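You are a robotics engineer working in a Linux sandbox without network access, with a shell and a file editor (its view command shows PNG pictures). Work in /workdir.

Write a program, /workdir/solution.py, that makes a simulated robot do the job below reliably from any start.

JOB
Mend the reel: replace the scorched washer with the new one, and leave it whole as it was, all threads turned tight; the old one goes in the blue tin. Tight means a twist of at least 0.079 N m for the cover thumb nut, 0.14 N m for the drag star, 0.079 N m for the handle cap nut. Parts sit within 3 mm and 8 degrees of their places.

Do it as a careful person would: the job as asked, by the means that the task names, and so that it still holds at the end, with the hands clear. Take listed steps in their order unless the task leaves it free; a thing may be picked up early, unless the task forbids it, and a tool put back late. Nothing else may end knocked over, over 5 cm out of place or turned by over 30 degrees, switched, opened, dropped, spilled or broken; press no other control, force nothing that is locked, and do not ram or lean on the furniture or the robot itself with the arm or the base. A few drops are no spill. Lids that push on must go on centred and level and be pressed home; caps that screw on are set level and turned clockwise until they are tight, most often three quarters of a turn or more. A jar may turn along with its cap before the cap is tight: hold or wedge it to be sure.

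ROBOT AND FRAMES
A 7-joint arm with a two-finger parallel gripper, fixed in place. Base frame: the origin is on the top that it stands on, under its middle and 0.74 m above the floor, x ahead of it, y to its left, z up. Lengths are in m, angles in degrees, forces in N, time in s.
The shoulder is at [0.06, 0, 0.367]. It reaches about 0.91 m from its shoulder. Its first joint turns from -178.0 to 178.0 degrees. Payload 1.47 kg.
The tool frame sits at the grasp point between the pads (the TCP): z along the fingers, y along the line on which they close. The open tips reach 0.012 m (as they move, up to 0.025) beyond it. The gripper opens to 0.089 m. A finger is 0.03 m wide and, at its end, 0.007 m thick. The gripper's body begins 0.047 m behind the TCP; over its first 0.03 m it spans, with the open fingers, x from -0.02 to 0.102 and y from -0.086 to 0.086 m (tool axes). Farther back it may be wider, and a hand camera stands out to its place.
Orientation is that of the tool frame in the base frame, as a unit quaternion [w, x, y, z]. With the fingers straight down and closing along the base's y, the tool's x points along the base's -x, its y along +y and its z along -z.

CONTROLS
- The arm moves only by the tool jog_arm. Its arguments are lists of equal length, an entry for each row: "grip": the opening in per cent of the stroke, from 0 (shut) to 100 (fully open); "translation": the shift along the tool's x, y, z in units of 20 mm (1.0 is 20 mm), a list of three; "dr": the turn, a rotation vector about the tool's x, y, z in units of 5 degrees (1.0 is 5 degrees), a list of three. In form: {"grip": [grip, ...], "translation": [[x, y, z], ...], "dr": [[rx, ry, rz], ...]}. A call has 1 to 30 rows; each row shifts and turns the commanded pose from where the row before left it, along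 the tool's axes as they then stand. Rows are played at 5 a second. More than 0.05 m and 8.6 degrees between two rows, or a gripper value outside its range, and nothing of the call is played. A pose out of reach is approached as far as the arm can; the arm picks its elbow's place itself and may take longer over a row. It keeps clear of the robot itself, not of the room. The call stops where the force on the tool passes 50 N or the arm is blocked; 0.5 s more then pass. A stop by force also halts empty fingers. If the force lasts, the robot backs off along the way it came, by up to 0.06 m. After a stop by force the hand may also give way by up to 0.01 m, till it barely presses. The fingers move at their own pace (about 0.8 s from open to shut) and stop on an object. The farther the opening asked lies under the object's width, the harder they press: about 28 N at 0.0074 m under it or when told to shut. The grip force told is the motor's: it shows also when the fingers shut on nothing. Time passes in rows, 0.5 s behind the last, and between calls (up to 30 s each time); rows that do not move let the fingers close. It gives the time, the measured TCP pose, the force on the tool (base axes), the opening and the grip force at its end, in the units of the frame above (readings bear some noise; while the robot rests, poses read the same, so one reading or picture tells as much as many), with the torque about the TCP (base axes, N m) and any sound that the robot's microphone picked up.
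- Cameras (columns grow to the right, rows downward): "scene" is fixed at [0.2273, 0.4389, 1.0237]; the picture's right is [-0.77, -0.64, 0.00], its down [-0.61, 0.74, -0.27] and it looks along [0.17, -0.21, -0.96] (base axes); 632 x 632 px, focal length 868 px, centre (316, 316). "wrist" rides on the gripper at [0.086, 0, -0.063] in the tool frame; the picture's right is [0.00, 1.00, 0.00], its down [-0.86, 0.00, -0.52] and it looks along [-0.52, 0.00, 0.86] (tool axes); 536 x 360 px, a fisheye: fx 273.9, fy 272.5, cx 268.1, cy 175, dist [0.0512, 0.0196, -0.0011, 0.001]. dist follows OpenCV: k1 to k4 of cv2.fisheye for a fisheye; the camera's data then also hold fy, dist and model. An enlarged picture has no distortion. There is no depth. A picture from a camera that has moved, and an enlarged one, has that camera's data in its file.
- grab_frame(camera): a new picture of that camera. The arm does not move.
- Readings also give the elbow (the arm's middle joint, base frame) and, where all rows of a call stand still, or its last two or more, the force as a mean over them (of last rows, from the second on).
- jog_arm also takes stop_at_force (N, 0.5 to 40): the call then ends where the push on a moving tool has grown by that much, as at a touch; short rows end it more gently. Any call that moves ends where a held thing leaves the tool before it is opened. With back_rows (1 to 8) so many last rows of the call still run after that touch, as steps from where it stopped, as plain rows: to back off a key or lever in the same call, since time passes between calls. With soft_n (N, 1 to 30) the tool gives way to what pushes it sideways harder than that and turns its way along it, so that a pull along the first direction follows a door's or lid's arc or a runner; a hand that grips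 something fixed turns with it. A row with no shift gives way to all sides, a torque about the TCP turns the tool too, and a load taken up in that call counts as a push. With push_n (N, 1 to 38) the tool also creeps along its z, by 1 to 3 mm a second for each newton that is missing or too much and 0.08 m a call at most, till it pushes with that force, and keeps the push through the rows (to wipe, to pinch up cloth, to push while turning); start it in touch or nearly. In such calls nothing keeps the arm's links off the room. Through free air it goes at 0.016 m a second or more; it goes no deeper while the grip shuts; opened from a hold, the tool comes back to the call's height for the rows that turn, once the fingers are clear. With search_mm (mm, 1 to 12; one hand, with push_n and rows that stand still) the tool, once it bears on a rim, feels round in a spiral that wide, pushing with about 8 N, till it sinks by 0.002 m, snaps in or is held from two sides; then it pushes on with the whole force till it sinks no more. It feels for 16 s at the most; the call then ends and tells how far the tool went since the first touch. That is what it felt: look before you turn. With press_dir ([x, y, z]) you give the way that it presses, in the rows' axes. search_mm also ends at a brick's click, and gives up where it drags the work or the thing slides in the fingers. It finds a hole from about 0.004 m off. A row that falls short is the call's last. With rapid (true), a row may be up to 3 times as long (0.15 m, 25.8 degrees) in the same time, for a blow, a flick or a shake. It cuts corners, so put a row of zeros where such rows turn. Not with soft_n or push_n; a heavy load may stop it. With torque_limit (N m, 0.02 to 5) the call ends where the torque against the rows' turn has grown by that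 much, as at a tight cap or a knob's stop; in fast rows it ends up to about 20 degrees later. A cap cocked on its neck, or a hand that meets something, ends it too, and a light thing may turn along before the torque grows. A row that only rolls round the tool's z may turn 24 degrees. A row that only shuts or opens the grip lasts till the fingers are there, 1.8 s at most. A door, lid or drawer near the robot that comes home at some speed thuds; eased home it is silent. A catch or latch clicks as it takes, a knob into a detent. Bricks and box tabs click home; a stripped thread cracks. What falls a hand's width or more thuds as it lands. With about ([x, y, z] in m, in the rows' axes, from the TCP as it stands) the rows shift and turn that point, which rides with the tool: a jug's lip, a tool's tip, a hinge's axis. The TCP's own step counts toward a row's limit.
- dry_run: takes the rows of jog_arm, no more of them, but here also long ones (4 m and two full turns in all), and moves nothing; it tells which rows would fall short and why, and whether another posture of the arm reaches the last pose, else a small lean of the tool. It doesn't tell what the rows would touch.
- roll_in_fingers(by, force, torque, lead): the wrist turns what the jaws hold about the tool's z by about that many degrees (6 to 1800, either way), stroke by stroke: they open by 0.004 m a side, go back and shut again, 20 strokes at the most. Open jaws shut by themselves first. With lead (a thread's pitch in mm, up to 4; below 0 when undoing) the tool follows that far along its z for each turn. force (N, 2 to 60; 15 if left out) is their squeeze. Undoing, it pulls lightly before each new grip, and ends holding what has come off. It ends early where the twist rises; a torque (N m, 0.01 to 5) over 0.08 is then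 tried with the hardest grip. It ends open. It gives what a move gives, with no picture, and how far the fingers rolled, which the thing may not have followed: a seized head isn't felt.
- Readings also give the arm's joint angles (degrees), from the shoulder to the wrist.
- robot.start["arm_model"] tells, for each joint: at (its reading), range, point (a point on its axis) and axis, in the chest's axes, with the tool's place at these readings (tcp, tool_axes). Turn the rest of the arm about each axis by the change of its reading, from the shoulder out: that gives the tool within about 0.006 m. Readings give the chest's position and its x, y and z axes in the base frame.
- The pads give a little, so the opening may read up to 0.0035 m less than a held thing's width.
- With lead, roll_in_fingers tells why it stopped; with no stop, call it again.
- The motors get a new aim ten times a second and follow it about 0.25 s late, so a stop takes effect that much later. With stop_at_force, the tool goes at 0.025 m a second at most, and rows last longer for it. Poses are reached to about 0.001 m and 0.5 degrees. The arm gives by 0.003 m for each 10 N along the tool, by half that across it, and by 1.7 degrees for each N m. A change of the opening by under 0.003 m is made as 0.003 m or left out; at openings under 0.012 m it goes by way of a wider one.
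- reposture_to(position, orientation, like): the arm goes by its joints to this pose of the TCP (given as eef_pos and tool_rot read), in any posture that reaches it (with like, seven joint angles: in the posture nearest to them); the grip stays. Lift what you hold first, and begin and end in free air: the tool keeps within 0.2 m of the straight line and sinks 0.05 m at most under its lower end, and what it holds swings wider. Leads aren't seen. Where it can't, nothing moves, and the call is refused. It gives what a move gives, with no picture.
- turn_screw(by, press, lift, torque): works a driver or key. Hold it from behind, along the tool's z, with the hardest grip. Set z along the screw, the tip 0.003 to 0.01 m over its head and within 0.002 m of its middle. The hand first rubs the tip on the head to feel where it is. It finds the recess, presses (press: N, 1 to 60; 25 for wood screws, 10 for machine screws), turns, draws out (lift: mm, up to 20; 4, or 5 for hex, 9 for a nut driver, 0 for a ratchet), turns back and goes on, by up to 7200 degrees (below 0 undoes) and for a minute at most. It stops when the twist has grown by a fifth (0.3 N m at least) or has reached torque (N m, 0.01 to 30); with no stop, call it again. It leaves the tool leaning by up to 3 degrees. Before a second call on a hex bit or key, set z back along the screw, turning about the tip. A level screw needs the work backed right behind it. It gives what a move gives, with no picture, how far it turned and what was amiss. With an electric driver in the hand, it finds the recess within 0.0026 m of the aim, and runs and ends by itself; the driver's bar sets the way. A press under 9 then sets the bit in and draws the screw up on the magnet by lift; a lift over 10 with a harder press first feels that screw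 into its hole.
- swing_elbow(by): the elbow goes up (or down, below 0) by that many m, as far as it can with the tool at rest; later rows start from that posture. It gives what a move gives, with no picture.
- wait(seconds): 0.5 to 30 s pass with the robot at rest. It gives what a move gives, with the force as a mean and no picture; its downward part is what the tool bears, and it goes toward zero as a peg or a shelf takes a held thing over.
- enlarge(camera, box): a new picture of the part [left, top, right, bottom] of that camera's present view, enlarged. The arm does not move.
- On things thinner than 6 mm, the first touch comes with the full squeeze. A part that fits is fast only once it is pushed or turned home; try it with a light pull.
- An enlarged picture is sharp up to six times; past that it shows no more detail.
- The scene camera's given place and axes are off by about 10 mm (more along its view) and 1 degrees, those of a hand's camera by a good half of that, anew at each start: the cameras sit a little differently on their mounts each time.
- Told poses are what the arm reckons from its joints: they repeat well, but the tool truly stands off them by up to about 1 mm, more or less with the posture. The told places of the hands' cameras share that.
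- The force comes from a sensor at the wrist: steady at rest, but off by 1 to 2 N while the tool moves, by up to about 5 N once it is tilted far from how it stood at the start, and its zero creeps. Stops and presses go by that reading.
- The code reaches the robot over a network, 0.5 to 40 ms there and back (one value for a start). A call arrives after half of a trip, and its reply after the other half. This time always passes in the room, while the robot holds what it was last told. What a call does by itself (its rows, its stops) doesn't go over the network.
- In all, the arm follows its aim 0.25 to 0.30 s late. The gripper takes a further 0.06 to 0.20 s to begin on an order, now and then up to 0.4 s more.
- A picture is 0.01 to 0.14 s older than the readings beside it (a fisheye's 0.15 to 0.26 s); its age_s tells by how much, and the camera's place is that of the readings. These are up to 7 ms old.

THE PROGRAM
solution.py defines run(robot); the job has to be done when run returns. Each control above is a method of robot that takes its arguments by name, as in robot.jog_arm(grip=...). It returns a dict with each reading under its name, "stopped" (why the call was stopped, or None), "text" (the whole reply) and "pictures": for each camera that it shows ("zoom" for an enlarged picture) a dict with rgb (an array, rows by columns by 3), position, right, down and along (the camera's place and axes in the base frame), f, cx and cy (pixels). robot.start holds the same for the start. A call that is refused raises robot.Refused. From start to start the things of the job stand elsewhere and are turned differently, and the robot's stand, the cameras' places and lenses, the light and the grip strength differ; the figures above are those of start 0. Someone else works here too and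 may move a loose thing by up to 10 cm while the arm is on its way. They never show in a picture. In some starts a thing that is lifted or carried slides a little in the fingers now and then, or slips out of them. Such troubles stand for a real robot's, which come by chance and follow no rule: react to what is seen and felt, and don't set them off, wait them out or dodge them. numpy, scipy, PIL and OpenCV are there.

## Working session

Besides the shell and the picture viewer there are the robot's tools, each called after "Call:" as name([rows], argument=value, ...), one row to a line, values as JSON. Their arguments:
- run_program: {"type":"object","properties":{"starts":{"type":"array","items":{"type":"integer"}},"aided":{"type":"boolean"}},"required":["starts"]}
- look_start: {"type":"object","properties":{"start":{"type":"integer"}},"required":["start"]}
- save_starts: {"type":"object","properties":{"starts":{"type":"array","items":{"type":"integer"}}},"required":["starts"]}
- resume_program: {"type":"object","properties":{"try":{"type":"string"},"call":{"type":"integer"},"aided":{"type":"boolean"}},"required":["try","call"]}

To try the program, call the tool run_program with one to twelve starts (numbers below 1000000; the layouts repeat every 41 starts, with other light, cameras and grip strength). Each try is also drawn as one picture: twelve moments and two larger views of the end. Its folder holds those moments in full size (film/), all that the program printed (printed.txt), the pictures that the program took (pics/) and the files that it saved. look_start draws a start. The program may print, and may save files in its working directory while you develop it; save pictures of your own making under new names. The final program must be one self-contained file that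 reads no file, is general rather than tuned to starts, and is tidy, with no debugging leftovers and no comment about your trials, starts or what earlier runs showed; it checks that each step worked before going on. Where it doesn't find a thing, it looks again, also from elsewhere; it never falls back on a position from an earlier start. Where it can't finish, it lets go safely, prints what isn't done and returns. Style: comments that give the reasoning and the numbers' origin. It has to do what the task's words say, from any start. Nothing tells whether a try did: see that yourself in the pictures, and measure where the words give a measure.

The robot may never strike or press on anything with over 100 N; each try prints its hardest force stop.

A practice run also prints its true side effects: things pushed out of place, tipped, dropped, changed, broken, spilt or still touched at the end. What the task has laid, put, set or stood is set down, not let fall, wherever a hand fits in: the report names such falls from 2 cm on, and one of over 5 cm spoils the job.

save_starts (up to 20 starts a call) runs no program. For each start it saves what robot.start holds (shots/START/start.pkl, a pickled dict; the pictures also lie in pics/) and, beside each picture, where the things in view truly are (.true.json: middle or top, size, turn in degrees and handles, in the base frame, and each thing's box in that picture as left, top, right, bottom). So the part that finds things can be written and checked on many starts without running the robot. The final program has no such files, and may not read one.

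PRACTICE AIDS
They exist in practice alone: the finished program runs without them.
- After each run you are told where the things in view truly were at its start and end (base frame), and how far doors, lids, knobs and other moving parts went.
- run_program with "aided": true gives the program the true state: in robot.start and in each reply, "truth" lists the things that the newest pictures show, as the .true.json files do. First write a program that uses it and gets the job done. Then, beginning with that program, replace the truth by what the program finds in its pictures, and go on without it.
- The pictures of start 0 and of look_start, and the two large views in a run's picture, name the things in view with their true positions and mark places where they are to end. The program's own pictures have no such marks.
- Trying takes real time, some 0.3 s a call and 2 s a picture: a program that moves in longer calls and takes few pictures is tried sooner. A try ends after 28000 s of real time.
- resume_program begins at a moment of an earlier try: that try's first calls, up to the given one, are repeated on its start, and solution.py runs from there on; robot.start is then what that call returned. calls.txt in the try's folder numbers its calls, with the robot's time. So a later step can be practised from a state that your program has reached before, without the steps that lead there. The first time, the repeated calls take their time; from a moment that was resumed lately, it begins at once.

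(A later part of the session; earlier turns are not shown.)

```bash
cd /workdir; cat $(ls -d runs/*_start16 | tail -1)/log.txt | cut -c1-170
```

```text
== new washer
reel 0.75 0.80 [-0.004 -0.443  0.    -0.216]
  pinpoint 0.45 0.74 [-0.238  0.377  0.     0.   ]
  pinpoint 0.95 0.85 [-0.1   -0.877  0.     0.   ]
  grasp t=685 p=(165.4,-119.6) tip=31.3 e=(-0.4,-0.4,0.3) yaw=-0.3 w=36.0 F=(-0.1,0.2,0.6) Tz=0.0 
  in hand 0.81 0.80 [-0.433  0.128  0.     0.   ] 0.85 [-0.196  0.091  0.318  0.   ]
  in hand 0.59 0.65 [-0.463  0.634 -0.     0.   ] 0.72 [-0.068  0.427  0.472  0.   ]
  over t=692 p=(26.4,0.3) foot=156.8 e=(0.0,-0.1,-0.2) yaw=-0.3 w=36.0 F=(-0.3,0.2,-0.4) Tz=0.0 
  slid t=702 p=(26.1,0.3) foot=116.5 e=(-0.3,-0.1,0.0) yaw=-0.3 w=36.0 F=(-0.3,0.5,-0.2) Tz=0.0 
  slid t=708 p=(26.1,0.5) foot=93.6 e=(-0.3,0.1,0.0) yaw=-0.3 w=36.0 F=(0.0,0.3,0.2) Tz=0.0 
[saved a1 at call 376]
== cover
reel 0.79 0.78 [-0.087  0.55   0.    -0.081]
  pinpoint 0.54 0.73 [-0.061  0.02   0.     0.   ]
  pinpoint 0.92 0.80 [0.093 0.117 0.    0.078]
  grasp t=727 p=(169.9,-0.1) tip=42.9 e=(-0.1,-0.5,-0.1) yaw=0.1 w=22.0 F=(-0.2,0.5,0.1) Tz=-0.01 
  in hand 0.79 0.52 [0.419 0.339 0.    0.805] 0.69 [0.491 0.402 0.645 0.633]
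  in hand 0.70 0.52 [  0.11    0.472   0.    359.865] 0.67 [0.191 0.539 0.489 0.11 ]
  over t=734 p=(-0.3,0.1) foot=157.0 e=(-0.1,0.1,0.0) yaw=0.1 w=22.0 F=(-0.4,0.0,-1.0) Tz=-0.01 
  slid t=751 p=(-0.5,0.1) foot=83.9 e=(-0.3,0.1,0.0) yaw=0.1 w=22.0 F=(-0.1,0.1,0.5) Tz=0.0 
[saved a2 at call 400]
== cover thumb nut
reel 0.80 0.77 [-0.16  -0.329  0.     0.229]
  pinpoint 0.63 0.80 [-0.013  0.257  0.     0.   ]
  pinpoint 0.75 0.88 [-0.188  0.155  0.     0.   ]
  grasp t=769 p=(-31.4,-150.2) tip=21.1 e=(-0.4,-0.3,0.5) yaw=-0.2 w=15.2 F=(-0.3,0.3,0.1) Tz=-0.01 
  in hand 0.69 0.89 [-0.188  0.253  0.     0.   ] 0.89 [-0.146  0.25   0.038  0.   ]
  in hand 0.72 0.92 [0.101 0.294 0.    0.   ] 0.90 [0.754 0.211 0.594 0.   ]
  over t=778 p=(-21.3,-36.4) foot=118.8 e=(0.5,-0.3,-0.3) yaw=119.6 w=15.2 F=(-0.4,0.2,-0.1) Tz=0.0 
  touch t=783 p=(-22.0,-35.7) foot=110.8 e=(-0.1,0.4,0.0) yaw=119.6 w=15.2 F=(-0.4,0.3,0.0) Tz=-0.01 
  push t=784 p=(-22.1,-35.7) foot=110.8 e=(-0.2,0.4,1.0) yaw=119.6 w=15.2 F=(0.7,0.1,2.4) Tz=-0.01 
  do 0.50 t=786 p=(-22.3,-35.5) foot=110.4 e=(-0.1,-0.1,1.1) yaw=-60.4 w=15.2 F=(-0.1,0.3,1.7) Tz=0.01 
  pull [-0.4, 2.5]
  do 1.00 t=795 p=(-22.5,-35.1) foot=109.3 e=(-0.3,0.4,0.5) yaw=-60.5 w=15.2 F=(-1.7,2.7,0.0) Tz=0.0 
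  pull [-0.2, 1.5, 4.0]
  do 2.00 t=811 p=(-22.2,-35.4) foot=107.7 e=(-0.0,0.1,-0.1) yaw=-60.1 w=15.2 F=(0.1,0.7,0.1) Tz=0.0 
  do 3.00 t=823 p=(-22.3,-35.2) foot=107.3 e=(-0.1,0.3,0.5) yaw=-60.1 w=15.2 F=(0.6,0.7,0.0) Tz=-0.01 
  do 4.00 t=835 p=(-22.4,-35.1) foot=105.8 e=(-0.1,0.3,-0.0) yaw=-60.0 w=15.2 F=(0.6,1.0,-0.1) Tz=-0.02 
  do 5.00 t=852 p=(-22.1,-35.5) foot=104.9 e=(0.1,0.0,0.1) yaw=-60.1 w=15.2 F=(0.5,0.4,-0.2) Tz=-0.02 
  do 5.50 t=860 p=(-21.9,-35.8) foot=104.6 e=(0.3,-0.3,0.3) yaw=-60.2 w=15.2 F=(0.4,0.2,-0.2) Tz=0.0 
  do 6.00 t=869 p=(-21.9,-35.6) foot=104.0 e=(0.3,-0.1,0.2) yaw=-60.2 w=15.2 F=(0.4,0.2,0.2) Tz=0.0 
  do 6.02 t=874 p=(-21.8,-35.9) foot=104.2 e=(0.0,0.0,0.0) yaw=112.7 w=15.2 F=(-0.2,0.7,0.4) Tz=-0.03 stopped in row 3: the torque grew by the amount asked; the commanded
  tighten [0.05, 0.04, 0.06, 0.06, 0.08, 0.08, 0.05, 0.08, 0.1, 0.12, 0.09, 0.17]
  tight t=882 p=(-22.0,-35.9) foot=104.2 e=(0.0,0.2,0.0) yaw=89.1 w=15.6 F=(-0.3,0.2,0.1) Tz=0.17 
[saved a3 at call 467]
== cover thumb nut
reel 0.79 0.66 [-0.198 -0.15   0.     0.078]
  pinpoint 0.80 0.85 [0.231 0.19  0.    0.   ]
  pinpoint 0.78 0.94 [-0.13   0.081  0.     0.   ]
  grasp t=903 p=(123.5,-151.9) tip=21.3 e=(-0.2,0.2,0.8) yaw=-0.1 w=15.2 F=(-0.2,0.4,0.0) Tz=0.0 
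  in hand 0.56 0.74 [-0.296  0.764  0.     0.   ] 0.74 [-0.301  0.765 -0.003  0.   ]
  in hand 0.57 0.87 [ 0.574  0.063 -0.     0.   ] 0.86 [0.655 0.055 0.075 0.   ]
  over t=912 p=(-21.0,36.2) foot=119.0 e=(0.7,0.1,-0.1) yaw=119.9 w=15.2 F=(-0.4,0.2,-0.2) Tz=0.0 
  touch t=916 p=(-22.0,36.5) foot=110.7 e=(-0.3,0.5,-0.0) yaw=119.9 w=15.2 F=(-1.5,1.2,-1.1) Tz=-0.01 
  push t=917 p=(-21.9,36.5) foot=110.7 e=(-0.2,0.5,1.0) yaw=119.9 w=15.2 F=(-1.8,2.0,1.2) Tz=-0.02 
  do 0.50 t=920 p=(-22.0,36.5) foot=110.3 e=(-0.2,0.2,1.1) yaw=-60.3 w=15.2 F=(-0.4,0.5,2.8) Tz=0.0 
  pull [-0.7, 2.4]
  do 1.00 t=930 p=(-22.1,36.9) foot=109.5 e=(-0.2,0.6,0.8) yaw=-60.2 w=15.2 F=(-2.2,2.6,-0.2) Tz=0.0 
  pull [-0.1, -0.1, 2.0, 4.1]
  do 2.00 t=946 p=(-22.1,36.7) foot=108.1 e=(-0.3,0.4,0.4) yaw=-60.1 w=15.2 F=(-2.5,2.7,-0.1) Tz=-0.02 
  do 3.00 t=959 p=(-22.0,37.2) foot=106.5 e=(-0.1,0.9,-0.2) yaw=-60.3 w=15.2 F=(-0.9,0.8,0.0) Tz=0.01 
  do 4.00 t=970 p=(-21.8,37.0) foot=106.2 e=(-0.0,0.7,0.5) yaw=-60.1 w=15.2 F=(-1.7,2.6,0.2) Tz=0.0 
  do 5.00 t=986 p=(-22.1,37.5) foot=105.3 e=(-0.2,1.2,0.6) yaw=-60.3 w=15.2 F=(-2.0,1.9,0.3) Tz=0.01 
  do 5.50 t=995 p=(-22.1,37.0) foot=104.5 e=(-0.3,0.7,0.3) yaw=-60.1 w=15.2 F=(0.4,-0.0,-0.2) Tz=0.01 
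  do 6.00 t=1003 p=(-22.0,36.9) foot=104.5 e=(-0.2,0.6,0.8) yaw=-60.2 w=15.2 F=(0.7,-0.6,2.5) Tz=0.05 
  do 6.02 t=1007 p=(-21.5,36.6) foot=104.1 e=(0.0,0.0,0.0) yaw=112.1 w=15.2 F=(-0.7,0.2,0.3) Tz=-0.04 stopped in row 3: the torque grew by the amount asked; the commanded
  tighten [0.05, 0.06, 0.07, 0.07, 0.06, 0.1, 0.09, 0.13, 0.14]
  tight t=1014 p=(-21.4,36.5) foot=104.1 e=(0.3,0.5,0.0) yaw=94.3 w=15.6 F=(-0.5,0.5,-0.3) Tz=0.14 
[saved a4 at call 532]
== sleeve
reel 0.82 0.66 [ 0.361 -0.007  0.    -0.873]
  pinpoint 0.46 0.70 [-0.185  0.559  0.     0.   ]
  pinpoint 0.90 0.94 [-0.082  0.028  0.     0.   ]
  grasp t=1034 p=(-70.1,-150.0) tip=29.2 e=(-0.5,0.1,0.2) yaw=0.1 w=13.6 F=(-0.1,0.2,0.1) Tz=-0.01 
  in hand 0.78 0.86 [-0.532  0.474  0.     0.   ] 0.90 [0.121 0.421 0.561 0.   ]
  in hand 0.80 0.91 [0.246 0.528 0.    0.   ] 0.92 [0.626 0.501 0.317 0.   ]
  over t=1041 p=(26.6,0.8) foot=157.3 e=(0.3,0.2,0.3) yaw=0.1 w=13.6 F=(0.1,0.1,-0.4) Tz=0.0 
  slid t=1046 p=(26.0,0.8) foot=136.7 e=(-0.3,0.2,0.0) yaw=0.1 w=13.6 F=(0.2,0.2,-0.1) Tz=0.01 
  slid t=1055 p=(26.4,0.4) foot=99.8 e=(0.1,-0.2,0.0) yaw=0.1 w=13.6 F=(0.3,-0.0,0.1) Tz=0.0 
[saved a5 at call 556]
== drag star
reel 0.82 0.68 [-0.091  0.067  0.    -0.062]
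  pinpoint 0.37 0.61 [-0.084  0.412  0.     0.   ]
  pinpoint 0.84 0.53 [0.405 0.249 0.    0.035]
  grasp t=1074 p=(-116.6,3.9) tip=21.1 e=(0.0,0.2,0.1) yaw=-1.4 w=50.0 F=(0.1,0.2,0.0) Tz=-0.01 
  in hand 0.71 0.57 [-0.461  0.165  0.     0.203] 0.60 [-0.212  0.118  0.247  0.252]
  in hand 0.74 0.61 [-0.14   0.243  0.     0.202] 0.61 [0.346 0.206 0.443 0.114]
  over t=1083 p=(27.0,0.7) foot=157.0 e=(0.1,0.2,-0.0) yaw=119.9 w=50.0 F=(0.3,0.2,-0.3) Tz=0.0 
  touch t=1095 p=(26.4,1.1) foot=130.2 e=(-0.5,0.6,0.0) yaw=120.0 w=50.0 F=(-2.0,0.6,-1.3) Tz=0.01 
  push t=1096 p=(26.5,1.1) foot=130.2 e=(-0.4,0.6,1.0) yaw=119.9 w=50.0 F=(-2.2,1.6,1.1) Tz=0.01 
  do 0.50 t=1098 p=(27.0,0.3) foot=129.7 e=(0.0,-0.2,1.0) yaw=-60.2 w=50.0 F=(1.3,0.2,2.1) Tz=0.0 
  pull [-1.6, 2.6]
  do 1.00 t=1107 p=(26.6,1.0) foot=128.1 e=(-0.3,0.6,-0.1) yaw=-60.1 w=50.0 F=(-1.2,2.7,-0.4) Tz=0.03 
  pull [0.1, 2.2]
  do 2.00 t=1124 p=(26.7,0.6) foot=127.7 e=(-0.2,0.2,0.5) yaw=-60.0 w=50.0 F=(1.4,-0.0,-0.2) Tz=-0.03 
  do 3.00 t=1138 p=(26.8,0.2) foot=127.2 e=(-0.1,-0.2,1.0) yaw=-60.1 w=50.0 F=(1.1,-0.7,2.2) Tz=0.0 
  do 4.00 t=1152 p=(26.7,0.6) foot=125.6 e=(-0.2,0.2,0.4) yaw=-60.0 w=50.0 F=(1.0,0.3,-0.2) Tz=-0.02 
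  do 5.00 t=1174 p=(27.0,-0.1) foot=125.1 e=(0.1,-0.5,0.9) yaw=-60.0 w=50.0 F=(3.5,-2.6,3.1) Tz=0.02 
  do 5.50 t=1185 p=(27.0,0.4) foot=124.5 e=(0.1,-0.0,0.8) yaw=-60.1 w=50.0 F=(1.5,-0.8,2.1) Tz=-0.01 
  do 5.94 t=1195 p=(26.7,0.5) foot=123.4 e=(0.0,0.0,0.0) yaw=-39.5 w=50.0 F=(0.6,0.1,-0.3) Tz=-0.02 stopped in row 19: the torque grew by the amount asked; the commanded 
  tighten [0.1, 0.1, 0.11, 0.15, 0.18, 0.18, 0.1, 0.21, 0.22, 0.23, 0.24]
  tight t=1204 p=(26.9,-0.0) foot=123.3 e=(-0.0,-0.5,-0.1) yaw=-61.0 w=50.0 F=(-2.0,-2.2,-0.1) Tz=0.24 
[saved a6 at call 620]
== handle
reel 0.83 0.69 [-0.205  1.049  0.    -4.46 ]
  pinpoint 0.42 0.70 [0.202 0.348 0.    0.   ]
  pinpoint 0.95 0.95 [-0.18   0.136  0.     0.025]
  grasp t=1223 p=(38.1,-149.2) tip=18.7 e=(-0.1,0.0,-0.3) yaw=3.1 w=15.2 F=(0.1,0.0,-0.2) Tz=0.0 
  in hand 0.80 0.77 [ -0.592   0.545   0.    359.867] 0.78 [ -0.427   0.52    0.225 359.901]
  in hand 0.83 0.72 [-0.579  0.205 -0.     0.139] 0.73 [-0.817  0.249 -0.333  0.106]
  over t=1230 p=(27.3,0.2) foot=157.0 e=(0.1,-0.1,0.0) yaw=0.0 w=14.9 F=(0.1,0.0,-0.8) Tz=-0.01 
  slid t=1235 p=(27.3,0.5) foot=137.9 e=(0.2,0.2,-0.0) yaw=0.0 w=14.9 F=(0.0,-0.3,0.3) Tz=0.0 
[saved a7 at call 642]
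== handle cap nut
reel 0.79 0.62 [0.385 0.189 0.    0.301]
  pinpoint 0.48 0.79 [-0.216 -0.126  0.     0.   ]
  pinpoint 0.80 0.96 [-0.325 -0.442  0.     0.   ]
  grasp t=1253 p=(-107.1,-81.5) tip=21.2 e=(0.2,0.2,-0.3) yaw=-0.3 w=7.2 F=(0.1,-0.1,-0.3) Tz=0.01 
Traceback (most recent call last):
  File "solution.py", line 970, in run
    try: f(robot)
         ~^^^^^^^
  File "solution.py", line 1011, in run
    note(f"== {part.name}"); job.put_on(part); save(job,'a'+str(len(job.mounted)))
                             ~~~~~~~~~~^^^^^^
  File "solution.py", line 955, in put_on
    self.pick_up(part)
    ~~~~~~~~~~~~^^^^^^
  File "solution.py", line 800, in pick_up
    self.grasp(part, part.pose, yaw, low=True)
    ~~~~~~~~~~^^^^^^^^^^^^^^^^^^^^^^^^^^^^^^^^
  File "solution.py", line 745, in grasp
    raise Trouble(f"the fingers did not close on the {part.name}")
<run_path>.Trouble: the fingers did not close on the handle cap nut
```

```bash
cd /workdir && ls -la . dev dev/parts tmp | head -150 && cat dev/parts/00_head.py dev/parts/10_arm.py
```

```text
.:
total 92
drwxr-xr-x  9 agent agent  4096 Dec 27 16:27 .
drwxr-xr-x 22 root  root   4096 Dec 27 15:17 ..
drwxr-xr-x  2 agent agent  4096 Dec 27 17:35 __pycache__
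drwxr-xr-x  3 agent agent  4096 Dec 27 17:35 dev
drwxr-xr-x  2 agent agent  4096 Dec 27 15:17 pics
drwxr-xr-x 34 agent agent  4096 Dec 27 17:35 runs
drwxr-xr-x 45 agent agent  4096 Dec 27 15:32 shots
-rw-r--r--  1 agent agent 54584 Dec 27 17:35 solution.py
drwxr-xr-x  3 agent agent  4096 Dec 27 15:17 start0
drwxr-xr-x  2 agent agent  4096 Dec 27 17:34 tmp

dev:
total 88
drwxr-xr-x 3 agent agent 4096 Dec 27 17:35 .
drwxr-xr-x 9 agent agent 4096 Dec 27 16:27 ..
-rw-r--r-- 1 agent agent 5836 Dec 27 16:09 base.py
-rw-r--r-- 1 agent agent 2564 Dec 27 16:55 debug.py
-rw-r--r-- 1 agent agent 1440 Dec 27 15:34 e1.py
-rw-r--r-- 1 agent agent 1435 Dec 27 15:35 e2.py
-rw-r--r-- 1 agent agent  827 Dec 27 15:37 e3.py
-rw-r--r-- 1 agent agent  895 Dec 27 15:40 e4.py
-rw-r--r-- 1 agent agent 1063 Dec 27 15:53 e5.py
-rw-r--r-- 1 agent agent 1060 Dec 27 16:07 e6.py
-rw-r--r-- 1 agent agent 2972 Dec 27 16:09 e7.py
-rw-r--r-- 1 agent agent 1660 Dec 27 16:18 e8.py
-rw-r--r-- 1 agent agent  596 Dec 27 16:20 e9.py
-rw-r--r-- 1 agent agent 1976 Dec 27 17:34 lib.py
drwxr-xr-x 2 agent agent 4096 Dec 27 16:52 parts
-rw-r--r-- 1 agent agent  544 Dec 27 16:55 r1.py
-rw-r--r-- 1 agent agent 1436 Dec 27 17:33 r2.py
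-rw-r--r-- 1 agent agent  197 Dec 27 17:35 r3.py
-rw-r--r-- 1 agent agent 3242 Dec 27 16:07 vis0.py
-rw-r--r-- 1 agent agent 3317 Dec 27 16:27 x1.py
-rw-r--r-- 1 agent agent 3817 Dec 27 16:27 xbase.py

dev/parts:
total 68
drwxr-xr-x 2 agent agent  4096 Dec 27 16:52 .
drwxr-xr-x 3 agent agent  4096 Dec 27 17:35 ..
-rw-r--r-- 1 agent agent   349 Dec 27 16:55 00_head.py
-rw-r--r-- 1 agent agent  6009 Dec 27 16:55 10_arm.py
-rw-r--r-- 1 agent agent 11127 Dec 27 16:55 20_see.py
-rw-r--r-- 1 agent agent  4419 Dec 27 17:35 30_shapes.py
-rw-r--r-- 1 agent agent 25817 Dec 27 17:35 40_job.py

tmp:
total 10380
drwxr-xr-x 2 agent agent    4096 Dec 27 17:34 .
drwxr-xr-x 9 agent agent    4096 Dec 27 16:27 ..
-rw-r--r-- 1 agent agent 1092861 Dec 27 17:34 a.png
-rw-r--r-- 1 agent agent     877 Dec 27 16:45 d1.py
-rw-r--r-- 1 agent agent    1857 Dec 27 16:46 d2.py
-rw-r--r-- 1 agent agent     965 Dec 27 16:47 d3.py
-rw-r--r-- 1 agent agent    1228 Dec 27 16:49 d4.py
-rw-r--r-- 1 agent agent    1669 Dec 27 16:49 d5.py
-rw-r--r-- 1 agent agent     717 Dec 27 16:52 d6.py
-rw-r--r-- 1 agent agent    1830 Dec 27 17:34 d7.py
-rwxr-xr-x 1 agent agent      51 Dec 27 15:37 last.sh
-rw-r--r-- 1 agent agent     863 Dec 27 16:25 lay.py
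-rw-r--r-- 1 agent agent     397 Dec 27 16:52 mk.py
-rwxr-xr-x 1 agent agent     229 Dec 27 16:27 mkx.sh
-rw-r--r-- 1 agent agent     784 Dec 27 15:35 mont.py
-rw-r--r-- 1 agent agent     810 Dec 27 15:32 ov.py
-rw-r--r-- 1 agent agent 4774476 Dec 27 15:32 ov0.png
-rw-r--r-- 1 agent agent 4690470 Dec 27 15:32 ov1.png
-rw-r--r-- 1 agent agent     843 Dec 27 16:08 t1.py
"""Mends the reel: takes it apart down to the drag washer, swaps that, and builds it up again."""

import re
from collections import namedtuple

import cv2
import numpy as np
from scipy.fft import fft2, ifft2, next_fast_len
from scipy.optimize import least_squares
from scipy.spatial import ConvexHull
from scipy.spatial.transform import Rotation


# ----------------------------------------------------------------------------------------------
# Moving the arm
# ----------------------------------------------------------------------------------------------

def about_z(deg):
    c, s = np.cos(np.radians(deg)), np.sin(np.radians(deg))
    return np.array([[c, -s, 0], [s, c, 0], [0, 0, 1.0]])


def fingers_down(yaw):
    """Tool axes with the fingers straight down and the tool's x (the camera's side) at yaw."""
    return about_z(yaw) @ np.diag([1.0, -1.0, -1.0])


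def yaw_of(rot):
    return np.degrees(np.arctan2(rot[1, 0], rot[0, 0]))


def wrap(deg, period=360):
    return (deg + period / 2) % period - period / 2


def tip_reach(width):
    """How far the finger tips stand beyond the TCP: they swing on arcs as the jaws close."""
    return float(np.interp(width, [0, .018, .036, .0527, .0887], [.0245, .0256, .025, .0228, .0125]))


Row = namedtuple("Row", "shift turn opening pos rot yaw")


class Arm:
    """jog_arm takes steps only, so this keeps book of the commanded pose and steers it to goals."""

    STROKE = 0.0888      # opening at grip 100
    GRAIN = 0.005        # rows are played to this many units (0.1 mm, 0.025 degrees)

    def __init__(self, robot):
        self.robot = robot
        self.now = robot.start
        self.pos, self.rot = self.measured()
        self.yaw = yaw_of(self.rot)      # counted on past 180 degrees, as the wrist has end stops
        self.opening = self.now["width"]

    def measured(self):
        w, x, y, z = self.now["tool_rot"]
        return np.array(self.now["eef_pos"], float), Rotation.from_quat([x, y, z, w]).as_matrix()

    @property
    def width(self):
        return self.now["width"]

    @property
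    def force(self):
        return np.array(self.now["ft_force"], float)

    @property
    def twist(self):
        return self.now["wrist_torque"][2]

    def call(self, name, **args):
        reply = getattr(self.robot, name)(**args)
        if "eef_pos" in reply:
            self.now = reply
        return reply

    def _rows(self, goals, step):
        """Rows through the goals (position, yaw, opening), and the pose that each row leaves.

        Each row is rounded as the robot will play it and the next makes up for that, so that
        many small rows don't drift."""
        pos, rot, yaw, rows = self.pos, self.rot, self.yaw, []
        for goal, goal_yaw, opening in goals:
            way, angle = np.linalg.norm(goal - pos), abs(goal_yaw - yaw)
            # A plain row may turn 8.6 degrees, one that only rolls 24.
            rolls = np.hypot(*rot[:2, 2]) < 2e-4 and way < 0.0018 * np.ceil(angle / 23.5)
            count = int(max(1, np.ceil(way / step - 1e-6), np.ceil(angle / (23.5 if rolls else 8))))
            for aim, yaw in zip(np.linspace(pos, goal, count + 1)[1:], np.linspace(yaw, goal_yaw, count + 1)[1:]):
                shift = rot.T @ (aim - pos) / 0.02
                turn = np.degrees(Rotation.from_matrix(rot.T @ fingers_down(yaw)).as_rotvec()) / 5
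                turn[:2] *= not rolls
                shift, turn = (np.round(v / self.GRAIN) * self.GRAIN for v in (shift, turn))
                pos = pos + rot @ shift * 0.02
                rot = rot @ Rotation.from_rotvec(np.radians(turn * 5)).as_matrix()
                rows.append(Row(shift, turn, opening, pos, rot, yaw))
        return rows

    def follow(self, goals, step=0.03, **options):
        """Plays the rows; returns why the robot stopped short, or None."""
        rows = self._rows(goals, step)
        for first in range(0, len(rows), 30):
            part = rows[first:first + 30]
            reply = self.call("jog_arm", grip=[min(100.0, 100 * row.opening / self.STROKE) for row in part],
                              translation=[row.shift.tolist() for row in part],
                              dr=[row.turn.tolist() for row in part], **options)
            if reply["stopped"]:
                self._after_stop(part, reply["stopped"])
                return reply["stopped"]
            self.opening, self.pos, self.rot, self.yaw = part[-1][2:]
            if np.linalg.norm(self.measured()[0] - self.pos) > 0.008:
                self._after_stop(part, "")
                return "the pose is out of reach"
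        return None

    def _after_stop(self, rows, why):
        """After a stop that was asked for the command stays on its line, else it is the true pose."""
        pos, rot = self.measured()
        number = re.search(r"row (\d+)", why)
        index = min(int(number.group(1)), len(rows)) - 1 if number else len(rows) - 1
        row, start = rows[index], rows[index - 1].pos if index else self.pos
        self.opening, self.yaw = row.opening, row.yaw + wrap(yaw_of(rot) - row.yaw)
        if "row's line" not in why:
            self.pos, self.rot = pos, rot
            return
        line = row.pos - start
        self.pos = start + line * ((pos - start) @ line) / (line @ line) if line @ line > 1e-7 else start
        if np.abs(row.turn).max() < 0.02:
            self.yaw = row.yaw
        self.rot = about_z(self.yaw - row.yaw) @ row.rot

    def move(self, pos=None, yaw=None, opening=None, dz=0.0, step=0.03, **options):
        pos = (self.pos if pos is None else np.array(pos, float)) + [0, 0, dz]
        goal = (pos, self.yaw if yaw is None else yaw, self.opening if opening is None else opening)
        return self.follow([goal], step, **options)

    def reposture(self, pos, yaw):
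        """Goes by the joints, into the plain posture: elbow up, wrist in the middle of its range."""
        x, y, z, w = Rotation.from_matrix(fingers_down(yaw)).as_quat()
        reply = self.call("reposture_to", position=[float(v) for v in pos], orientation=[w, x, y, z],
                          like=[float(yaw), 0, 0, 110, 0, 70, 0])
        self.pos, self.rot = self.measured() if reply["stopped"] else (np.array(pos, float), fingers_down(yaw))
        self.yaw = yaw + wrap(yaw_of(self.rot) - yaw)
        return reply["stopped"]
```

```bash
cd /workdir && cat dev/parts/20_see.py dev/parts/30_shapes.py
```

```text
# ----------------------------------------------------------------------------------------------
# Seeing: known shapes are matched to the edges in a picture
# ----------------------------------------------------------------------------------------------

class View:
    """A picture and its camera. mount is the camera's error: shift and turn in its own axes."""

    def __init__(self, picture, mount=np.zeros(6)):
        self.picture = picture
        self.told = np.array([picture["right"], picture["down"], picture["along"]], float)
        self.focal = np.array([picture["f"], picture.get("fy", picture["f"])], float)
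        self.centre = np.array([picture["cx"], picture["cy"]], float) - 0.5
        self.bend = picture["dist"] if picture.get("model") == "fisheye" else None
        rgb = np.asarray(picture["rgb"], np.float32)
        self.size = np.array(rgb.shape[1::-1])
        # The logarithm makes an edge count the same in light and shade; the 25 keeps grain down.
        self.image = cv2.GaussianBlur(np.log(rgb + 25), (0, 0), 0.8)
        self.open = np.ones(rgb.shape[:2], np.uint8)
        self.remount(mount)

    def remount(self, mount):
        self.eye = np.array(self.picture["position"], float) + self.told.T @ mount[:3]
        self.axes = Rotation.from_rotvec(mount[3:]).as_matrix().T @ self.told

    def pixels(self, points):
        local = (points - self.eye) @ self.axes.T
        side, depth = local[..., :2], local[..., 2:]
        if self.bend is None:
            flat = side / np.maximum(depth, 1e-6)
        else:
            off = np.maximum(np.linalg.norm(side, axis=-1, keepdims=True), 1e-9)
            angle = np.arctan2(off, depth)
            flat = side / off * angle * np.polyval([*self.bend[::-1], 1], angle ** 2)
        return flat * self.focal + self.centre

    def shows(self, points, margin=3):
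        pixels = self.pixels(points)
        column, row = np.moveaxis(np.clip(pixels, 0, self.size - 1).astype(int), -1, 0)
        return ((pixels > margin) & (pixels < self.size - 1 - margin)).all(-1) & (self.open[row, column] > 0)

    def ignore(self, blocks):
        """Leaves out what these known things cover, so that they aren't taken for something else."""
        for corners in blocks:
            if ((corners - self.eye) @ self.axes[2]).min() > 0.01:
                hull = cv2.convexHull(np.clip(self.pixels(corners), -3000, 3000).astype(np.int32))
                cv2.fillConvexPoly(self.open, hull, 0)

    def grain(self, point):
        """The size of a pixel at that place."""
        return np.linalg.norm(point - self.eye) / self.focal[0]

    def sample(self, points, blur=0.0):
        image = cv2.GaussianBlur(self.image, (0, 0), blur) if blur > 0.5 else self.image
        pixels = np.clip(self.pixels(points), -9, 9999).astype(np.float32)
        return cv2.remap(image, pixels[..., 0], pixels[..., 1], cv2.INTER_LINEAR,
                         borderMode=cv2.BORDER_REPLICATE)


def disc(radius, x=0.0, y=0.0):
    angle = np.linspace(0, 2 * np.pi, 96, endpoint=False)
    return np.c_[x + radius * np.cos(angle), y + radius * np.sin(angle)]


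class Shape:
    """Level edges to look for, and upright convex blocks that may hide them; given in mm."""

    def __init__(self):
        self.points, self.tangents, self.blocks = np.zeros((0, 3)), np.zeros((0, 3)), []

    def edge(self, outline, z, count=48, closed=True):
        line = np.array([*outline, outline[0]] if closed else outline, float) / 1000
        way = np.r_[0, np.cumsum(np.linalg.norm(np.diff(line, axis=0), axis=1))]
        marks = (np.arange(count) + 0.5) * way[-1] / count
        here, ahead = (np.c_[np.interp(m, way, line[:, 0]), np.interp(m, way, line[:, 1]),
                             np.full(count, z / 1000)] for m in (marks, marks + 1e-6))
        self.points = np.r_[self.points, here]
        self.tangents = np.r_[self.tangents, unit(ahead - here)]
        return self

    def block(self, outline, low, high):
        corners = np.array(outline, float)[::4 if len(outline) > 50 else 1] / 1000
        self.blocks.append(np.r_[np.c_[corners, np.full(len(corners), low / 1000)],
                                 np.c_[corners, np.full(len(corners), high / 1000)]])
        return self

    def __add__(self, other):
        both = Shape()
        both.points, both.tangents = np.r_[self.points, other.points], np.r_[self.tangents, other.tangents]
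        both.blocks = self.blocks + other.blocks
        return both

    def at(self, pose):
        """The shape put at pose: x, y, z in m and the turn about z in degrees."""
        put, rot = Shape(), about_z(pose[3])
        put.points, put.tangents = self.points @ rot.T + pose[:3], self.tangents @ rot.T
        put.blocks = [corners @ rot.T + pose[:3] for corners in self.blocks]
        return put

    def seen(self, view, others=()):
        """Which edge points lie in the picture with no block between them and the camera."""
        free = view.shows(self.points)
        sight = view.eye - self.points
        for corners in [*self.blocks, *others]:
            faces = ConvexHull(corners).equations
            # Blocks count as 0.2 mm smaller all round, so that they don't hide their own edges.
            outside = self.points @ faces[:, :3].T + faces[:, 3] + 0.0002
            nearing = sight @ faces[:, :3].T
            crossing = -outside / np.where(np.abs(nearing) < 1e-12, 1e-12, nearing)
            enters = np.where(nearing < 0, crossing, 0).max(1)
            leaves = np.where(nearing >= 0, crossing, 1).min(1)
            free &= enters >= leaves
        return free


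def unit(vectors):
    return vectors / np.linalg.norm(vectors, axis=-1, keepdims=True)


def edge_directions(view, middle, z, half, cell):
    """The picture laid flat at height z, as edge strength (0 to 1) times exp(2i * direction)."""
    steps = np.arange(-half, half + 1) * cell
    ground = np.stack([*np.meshgrid(middle[0] + steps, middle[1] + steps), np.full((len(steps),) * 2, z)], -1)
    flat = view.sample(ground, blur=0.5 * cell / view.grain(np.r_[middle[:2], z]))
    flat = cv2.GaussianBlur(flat, (0, 0), 0.7)
    dx, dy = cv2.Sobel(flat, cv2.CV_32F, 1, 0) / 8, cv2.Sobel(flat, cv2.CV_32F, 0, 1) / 8
    xx, yy, xy = (dx * dx).sum(2), (dy * dy).sum(2), (dx * dy).sum(2)
    # A step of about 8 % in brightness counts as half an edge; wood grain stays well below that.
    return (xx - yy + 2j * xy) / (xx + yy + 0.04 ** 2) * view.shows(ground)


def search(view, shape, pose, reach, cell, turns=(0,), others=(), keep=1):
    """Tries the shape all over the square of that reach round pose, at each of the turns.

    Returns the best places as (score, pose); 1 would be a strong edge along every line. The
    picture is laid flat at each of the shape's heights, so perspective doesn't blur the match."""
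    shifts = int(np.ceil(reach / cell))
    half = shifts + int(np.linalg.norm(shape.points[:, :2], axis=1).max() / cell) + 2
    size = next_fast_len(2 * half + 1)
    heights = np.unique(shape.points[:, 2].round(4))
    spectra = [fft2(edge_directions(view, pose, pose[2] + z, half, cell), (size, size)) for z in heights]
    window = np.arange(half - shifts, half + shifts + 1)
    best = np.full((len(window),) * 2, -1.0)
    best_turn = np.zeros_like(best)
    for turn in turns:
        put = shape.at(pose + [0, 0, 0, turn])
        seen = put.seen(view, others) | ~view.shows(put.points)
        cells = np.round((put.points[:, :2] - pose[:2]) / cell).astype(int) % size
        normals = -(put.tangents[:, 0] + 1j * put.tangents[:, 1]) ** 2
        total = np.zeros((size, size), np.complex64)
        for z, spectrum in zip(heights, spectra):
            chosen = seen & (shape.points[:, 2].round(4) == z)
            stencil = np.zeros((size, size), np.complex64)
            np.add.at(stencil, (cells[chosen, 1], cells[chosen, 0]), normals[chosen])
            total += spectrum * np.conj(fft2(stencil))
        score = ifft2(total).real[np.ix_(window, window)] / max(seen.sum(), 1)
        best_turn[score > best] = turn
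        best = np.maximum(best, score)
    found, apart = [], max(3, (half - shifts) // 2)
    for _ in range(keep):
        row, column = np.unravel_index(np.argmax(best), best.shape)
        shift = [(column - shifts) * cell, (row - shifts) * cell, 0, best_turn[row, column]]
        found.append((float(best[row, column]), pose + shift))
        best[max(0, row - apart):row + apart + 1, max(0, column - apart):column + apart + 1] = -1
    return found


def trace(view, put, width, others=()):
    """Looks across each visible edge point, width to either side, for the sharpest step.

    Returns the points' numbers, the way across, where the step lies, and how clear it is (0 to 1)."""
    index = np.flatnonzero(put.seen(view, others))
    points = put.points[index]
    across = unit(np.cross(points - view.eye, put.tangents[index]))
    if not len(index):
        return index, across, points, np.zeros(0)
    spacing = 0.5 * view.grain(points.mean(0))
    count = int(np.ceil(width / spacing)) + 2
    offsets = np.arange(-count, count + 1) * spacing
    colours = view.sample(points[:, None] + offsets[None, :, None] * across[:, None])
    slope = np.linalg.norm(colours[:, 2:] - colours[:, :-2], axis=2)
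    peaks = (slope[:, 1:-1] >= slope[:, :-2]) & (slope[:, 1:-1] >= slope[:, 2:])
    # Of several steps, a near one is preferred unless the far one is much stronger.
    rank = peaks * np.sqrt(slope[:, 1:-1]) * np.exp(-0.7 * (offsets[2:-2] / width) ** 2)
    rows, top = np.arange(len(index)), np.argmax(rank, 1) + 1
    before, peak, after = (slope[rows, top + k] for k in (-1, 0, 1))
    fine = np.clip(0.5 * (before - after) / np.minimum(before - 2 * peak + after, -1e-9), -1, 1)
    found = points + (offsets[top + 1] + fine * spacing)[:, None] * across
    return index, across, found, peaks.any(1) * peak ** 2 / (peak ** 2 + 0.03 ** 2)


def refine(views, shape, pose, free=(0, 1, 3), width=0.001, others=()):
    """Pulls the shape onto the edges. Returns its pose and the share of its lines that fit."""
    pose, free = np.array(pose, float), list(free)
    finest = max(0.00025, 1.2 * views[0].grain(pose[:3] + shape.points.mean(0)))
    for span in (width, width, 0.6 * width, finest, finest):
        span, put = max(span, finest), shape.at(pose)
        traces = [trace(view, put, span, others) for view in views]
        index, across, found, clear = (np.concatenate(part) for part in zip(*traces))
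        if len(index) < 8:
            return pose, 0.0
        miss = ((found - put.points[index]) * across).sum(1)
        lever = put.points[index] - pose[:3]
        effect = np.c_[across, np.radians(np.cross(lever, across)[:, 2])][:, free]
        change = np.zeros(len(free))
        for _ in range(6):
            weight = clear / (1 + ((miss - effect @ change) / (0.35 * span)) ** 2) ** 2
            change = np.linalg.lstsq(effect * np.sqrt(weight)[:, None], miss * np.sqrt(weight), rcond=1e-5)[0]
        pose[free] += change
    return pose, float(np.mean(clear * (np.abs(miss - effect @ change) < 0.7 * finest)))
# ----------------------------------------------------------------------------------------------
# The things, in mm, each from the middle of its foot
# ----------------------------------------------------------------------------------------------

def box(x0, x1, half):
    return [(x0, -half), (x1, -half), (x1, half), (x0, half)]


def nut_shape():
    """Thumb nuts and cap nut alike: a knurled drum under a flat, smooth top."""
    return (Shape().edge(disc(6.05), 12.8).edge(disc(8.35), 10.5, 24)
            .block(disc(8.2), 1, 10.5).block(disc(6.05), 10.5, 12.8))


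def star_shape():
    arm = np.array([(9.5, -4.7), (25.8, -3.3), (27.3, -2.3), (27.9, 0), (27.3, 2.3), (25.8, 3.3), (9.5, 4.7)])
    star = Shape().edge(disc(4.9), 10, 24)
    for turn in range(0, 360, 60):
        outline = arm @ about_z(turn)[:2, :2].T
        star.edge(outline, 9.3, 24, closed=False).block(outline, 2, 9.3)
    return star


def handle_shape():
    """From its square hole: the counterweight lies at x = -27, the knob at x = 58."""
    handle = Shape().edge(disc(7, -27), 22.1, 32).edge(disc(8.5, -27), 20.3, 32).edge(box(-3.05, 3.05, 3.05), 6, 16)
    for side in (-1, 1):
        handle.edge([(-18, 8 * side), (44, 7.4 * side)], 6, 40, closed=False)
    return handle.block(disc(8.5, -27), 6, 21).block(disc(11.5, 58), 10, 42).block(box(-30, 62, 7.4), 0, 6)


def cover_shape():
    cover = Shape().edge(disc(53.85), 20, 144).edge(disc(10.1), 37.1, 24).edge(disc(11.4), 35.3, 24)
    return cover.block(disc(53.85), 0, 20).block(disc(11.3), 22, 36)


def cover_holes():
    return Shape().edge(disc(8, 27), 22, 32).edge(disc(3.45, -22, -36), 22, 20).edge(disc(3.45, -22, 36), 22, 20)


def tin_shape():
    corner = disc(8)[:25] + [42, 32]
    rim = np.concatenate([corner, (corner * [-1, 1])[::-1], -corner, (corner * [1, -1])[::-1]])
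    return Shape().edge(rim, 22, 120)


NUT, STAR, HANDLE, COVER, TIN = nut_shape(), star_shape(), handle_shape(), cover_shape(), tin_shape()
SLEEVE = Shape().edge(disc(5.08), 24, 32).edge(disc(6.16), 24, 32).edge(disc(7.05), 23.1, 32).block(disc(7), 0, 23)
WASHER = Shape().edge(disc(17.95), 5.6, 72).edge(disc(17.95), 0.4, 72).edge(disc(4.95), 6, 16).block(disc(17.95), 0, 5.6)
OPEN_FRAME = Shape().edge(disc(49.15), 84.2, 96).edge(disc(53.6), 84, 96).edge(disc(20, 27), 93.5).block(disc(21, 27), 84, 93.5)
TIP = Shape().edge(disc(1.52), 0, 24).edge(disc(2.5), -1.4, 16)     # of the shaft or a stud, from its top


def mm(x, y, z, turn=0.0):
    return np.array([x / 1000, y / 1000, z / 1000, turn])


def within(frame, pose):
    """A pose given in a frame, in the axes that the frame itself is given in."""
    return np.r_[frame[:3] + about_z(frame[3]) @ pose[:3], frame[3] + pose[3]]


def relative(frame, pose):
    return np.r_[about_z(-frame[3]) @ (pose[:3] - frame[:3]), wrap(pose[3] - frame[3])]


def whole_reel_outline():
    """The few large features by which the whole reel is told from afar."""
    reel = Shape().edge(disc(53.85), 104, 64).edge(disc(8), 158, 12).edge(disc(8, 27), 158, 12).edge(disc(11, 85), 178, 16)
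    for side in (-1, 1):
        reel.edge(disc(7, -22, 36 * side), 118, 12).edge([(36, 7.8 * side), (72, 7.4 * side)], 144, 14, closed=False)
    return reel


# The reel's frame: under the middle of its cover, at z = 0, with x towards the handle's knob.
# The board lies 18 mm high. Shaft and studs are given by their tips.
BOARD = 0.018
SHAFT, STUDS = mm(27, 0, 153), (mm(-22, -36, 115.1), mm(-22, 36, 115.1))
PITCH = 0.001        # of all three threads
THREAD = 0.0063      # how far a nut rises till it is off


class Part:
    """seat: its foot on the reel. post: the tip that it goes on over. span: its width in the grip.
    tips: how far over its foot the finger tips take it. room: what it and the fingers need on the
    board (x from, x to, y either way). period: after how many degrees it looks the same; 0 if round.
    tight: the twist to turn it to, if it has a thread."""

    def __init__(self, name, shape, seat, post, span, tips, room, period=0, tight=0.0):
        self.name, self.shape, self.seat, self.post = name, shape, seat, post
        self.span, self.tips, self.room = span / 1000, tips / 1000, np.array(room) / 1000
        self.period, self.tight = period, tight
        self.pose = None     # where it was last seen lying, off the reel
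        self.place = None    # where it is to be laid down, in the reel's frame
```

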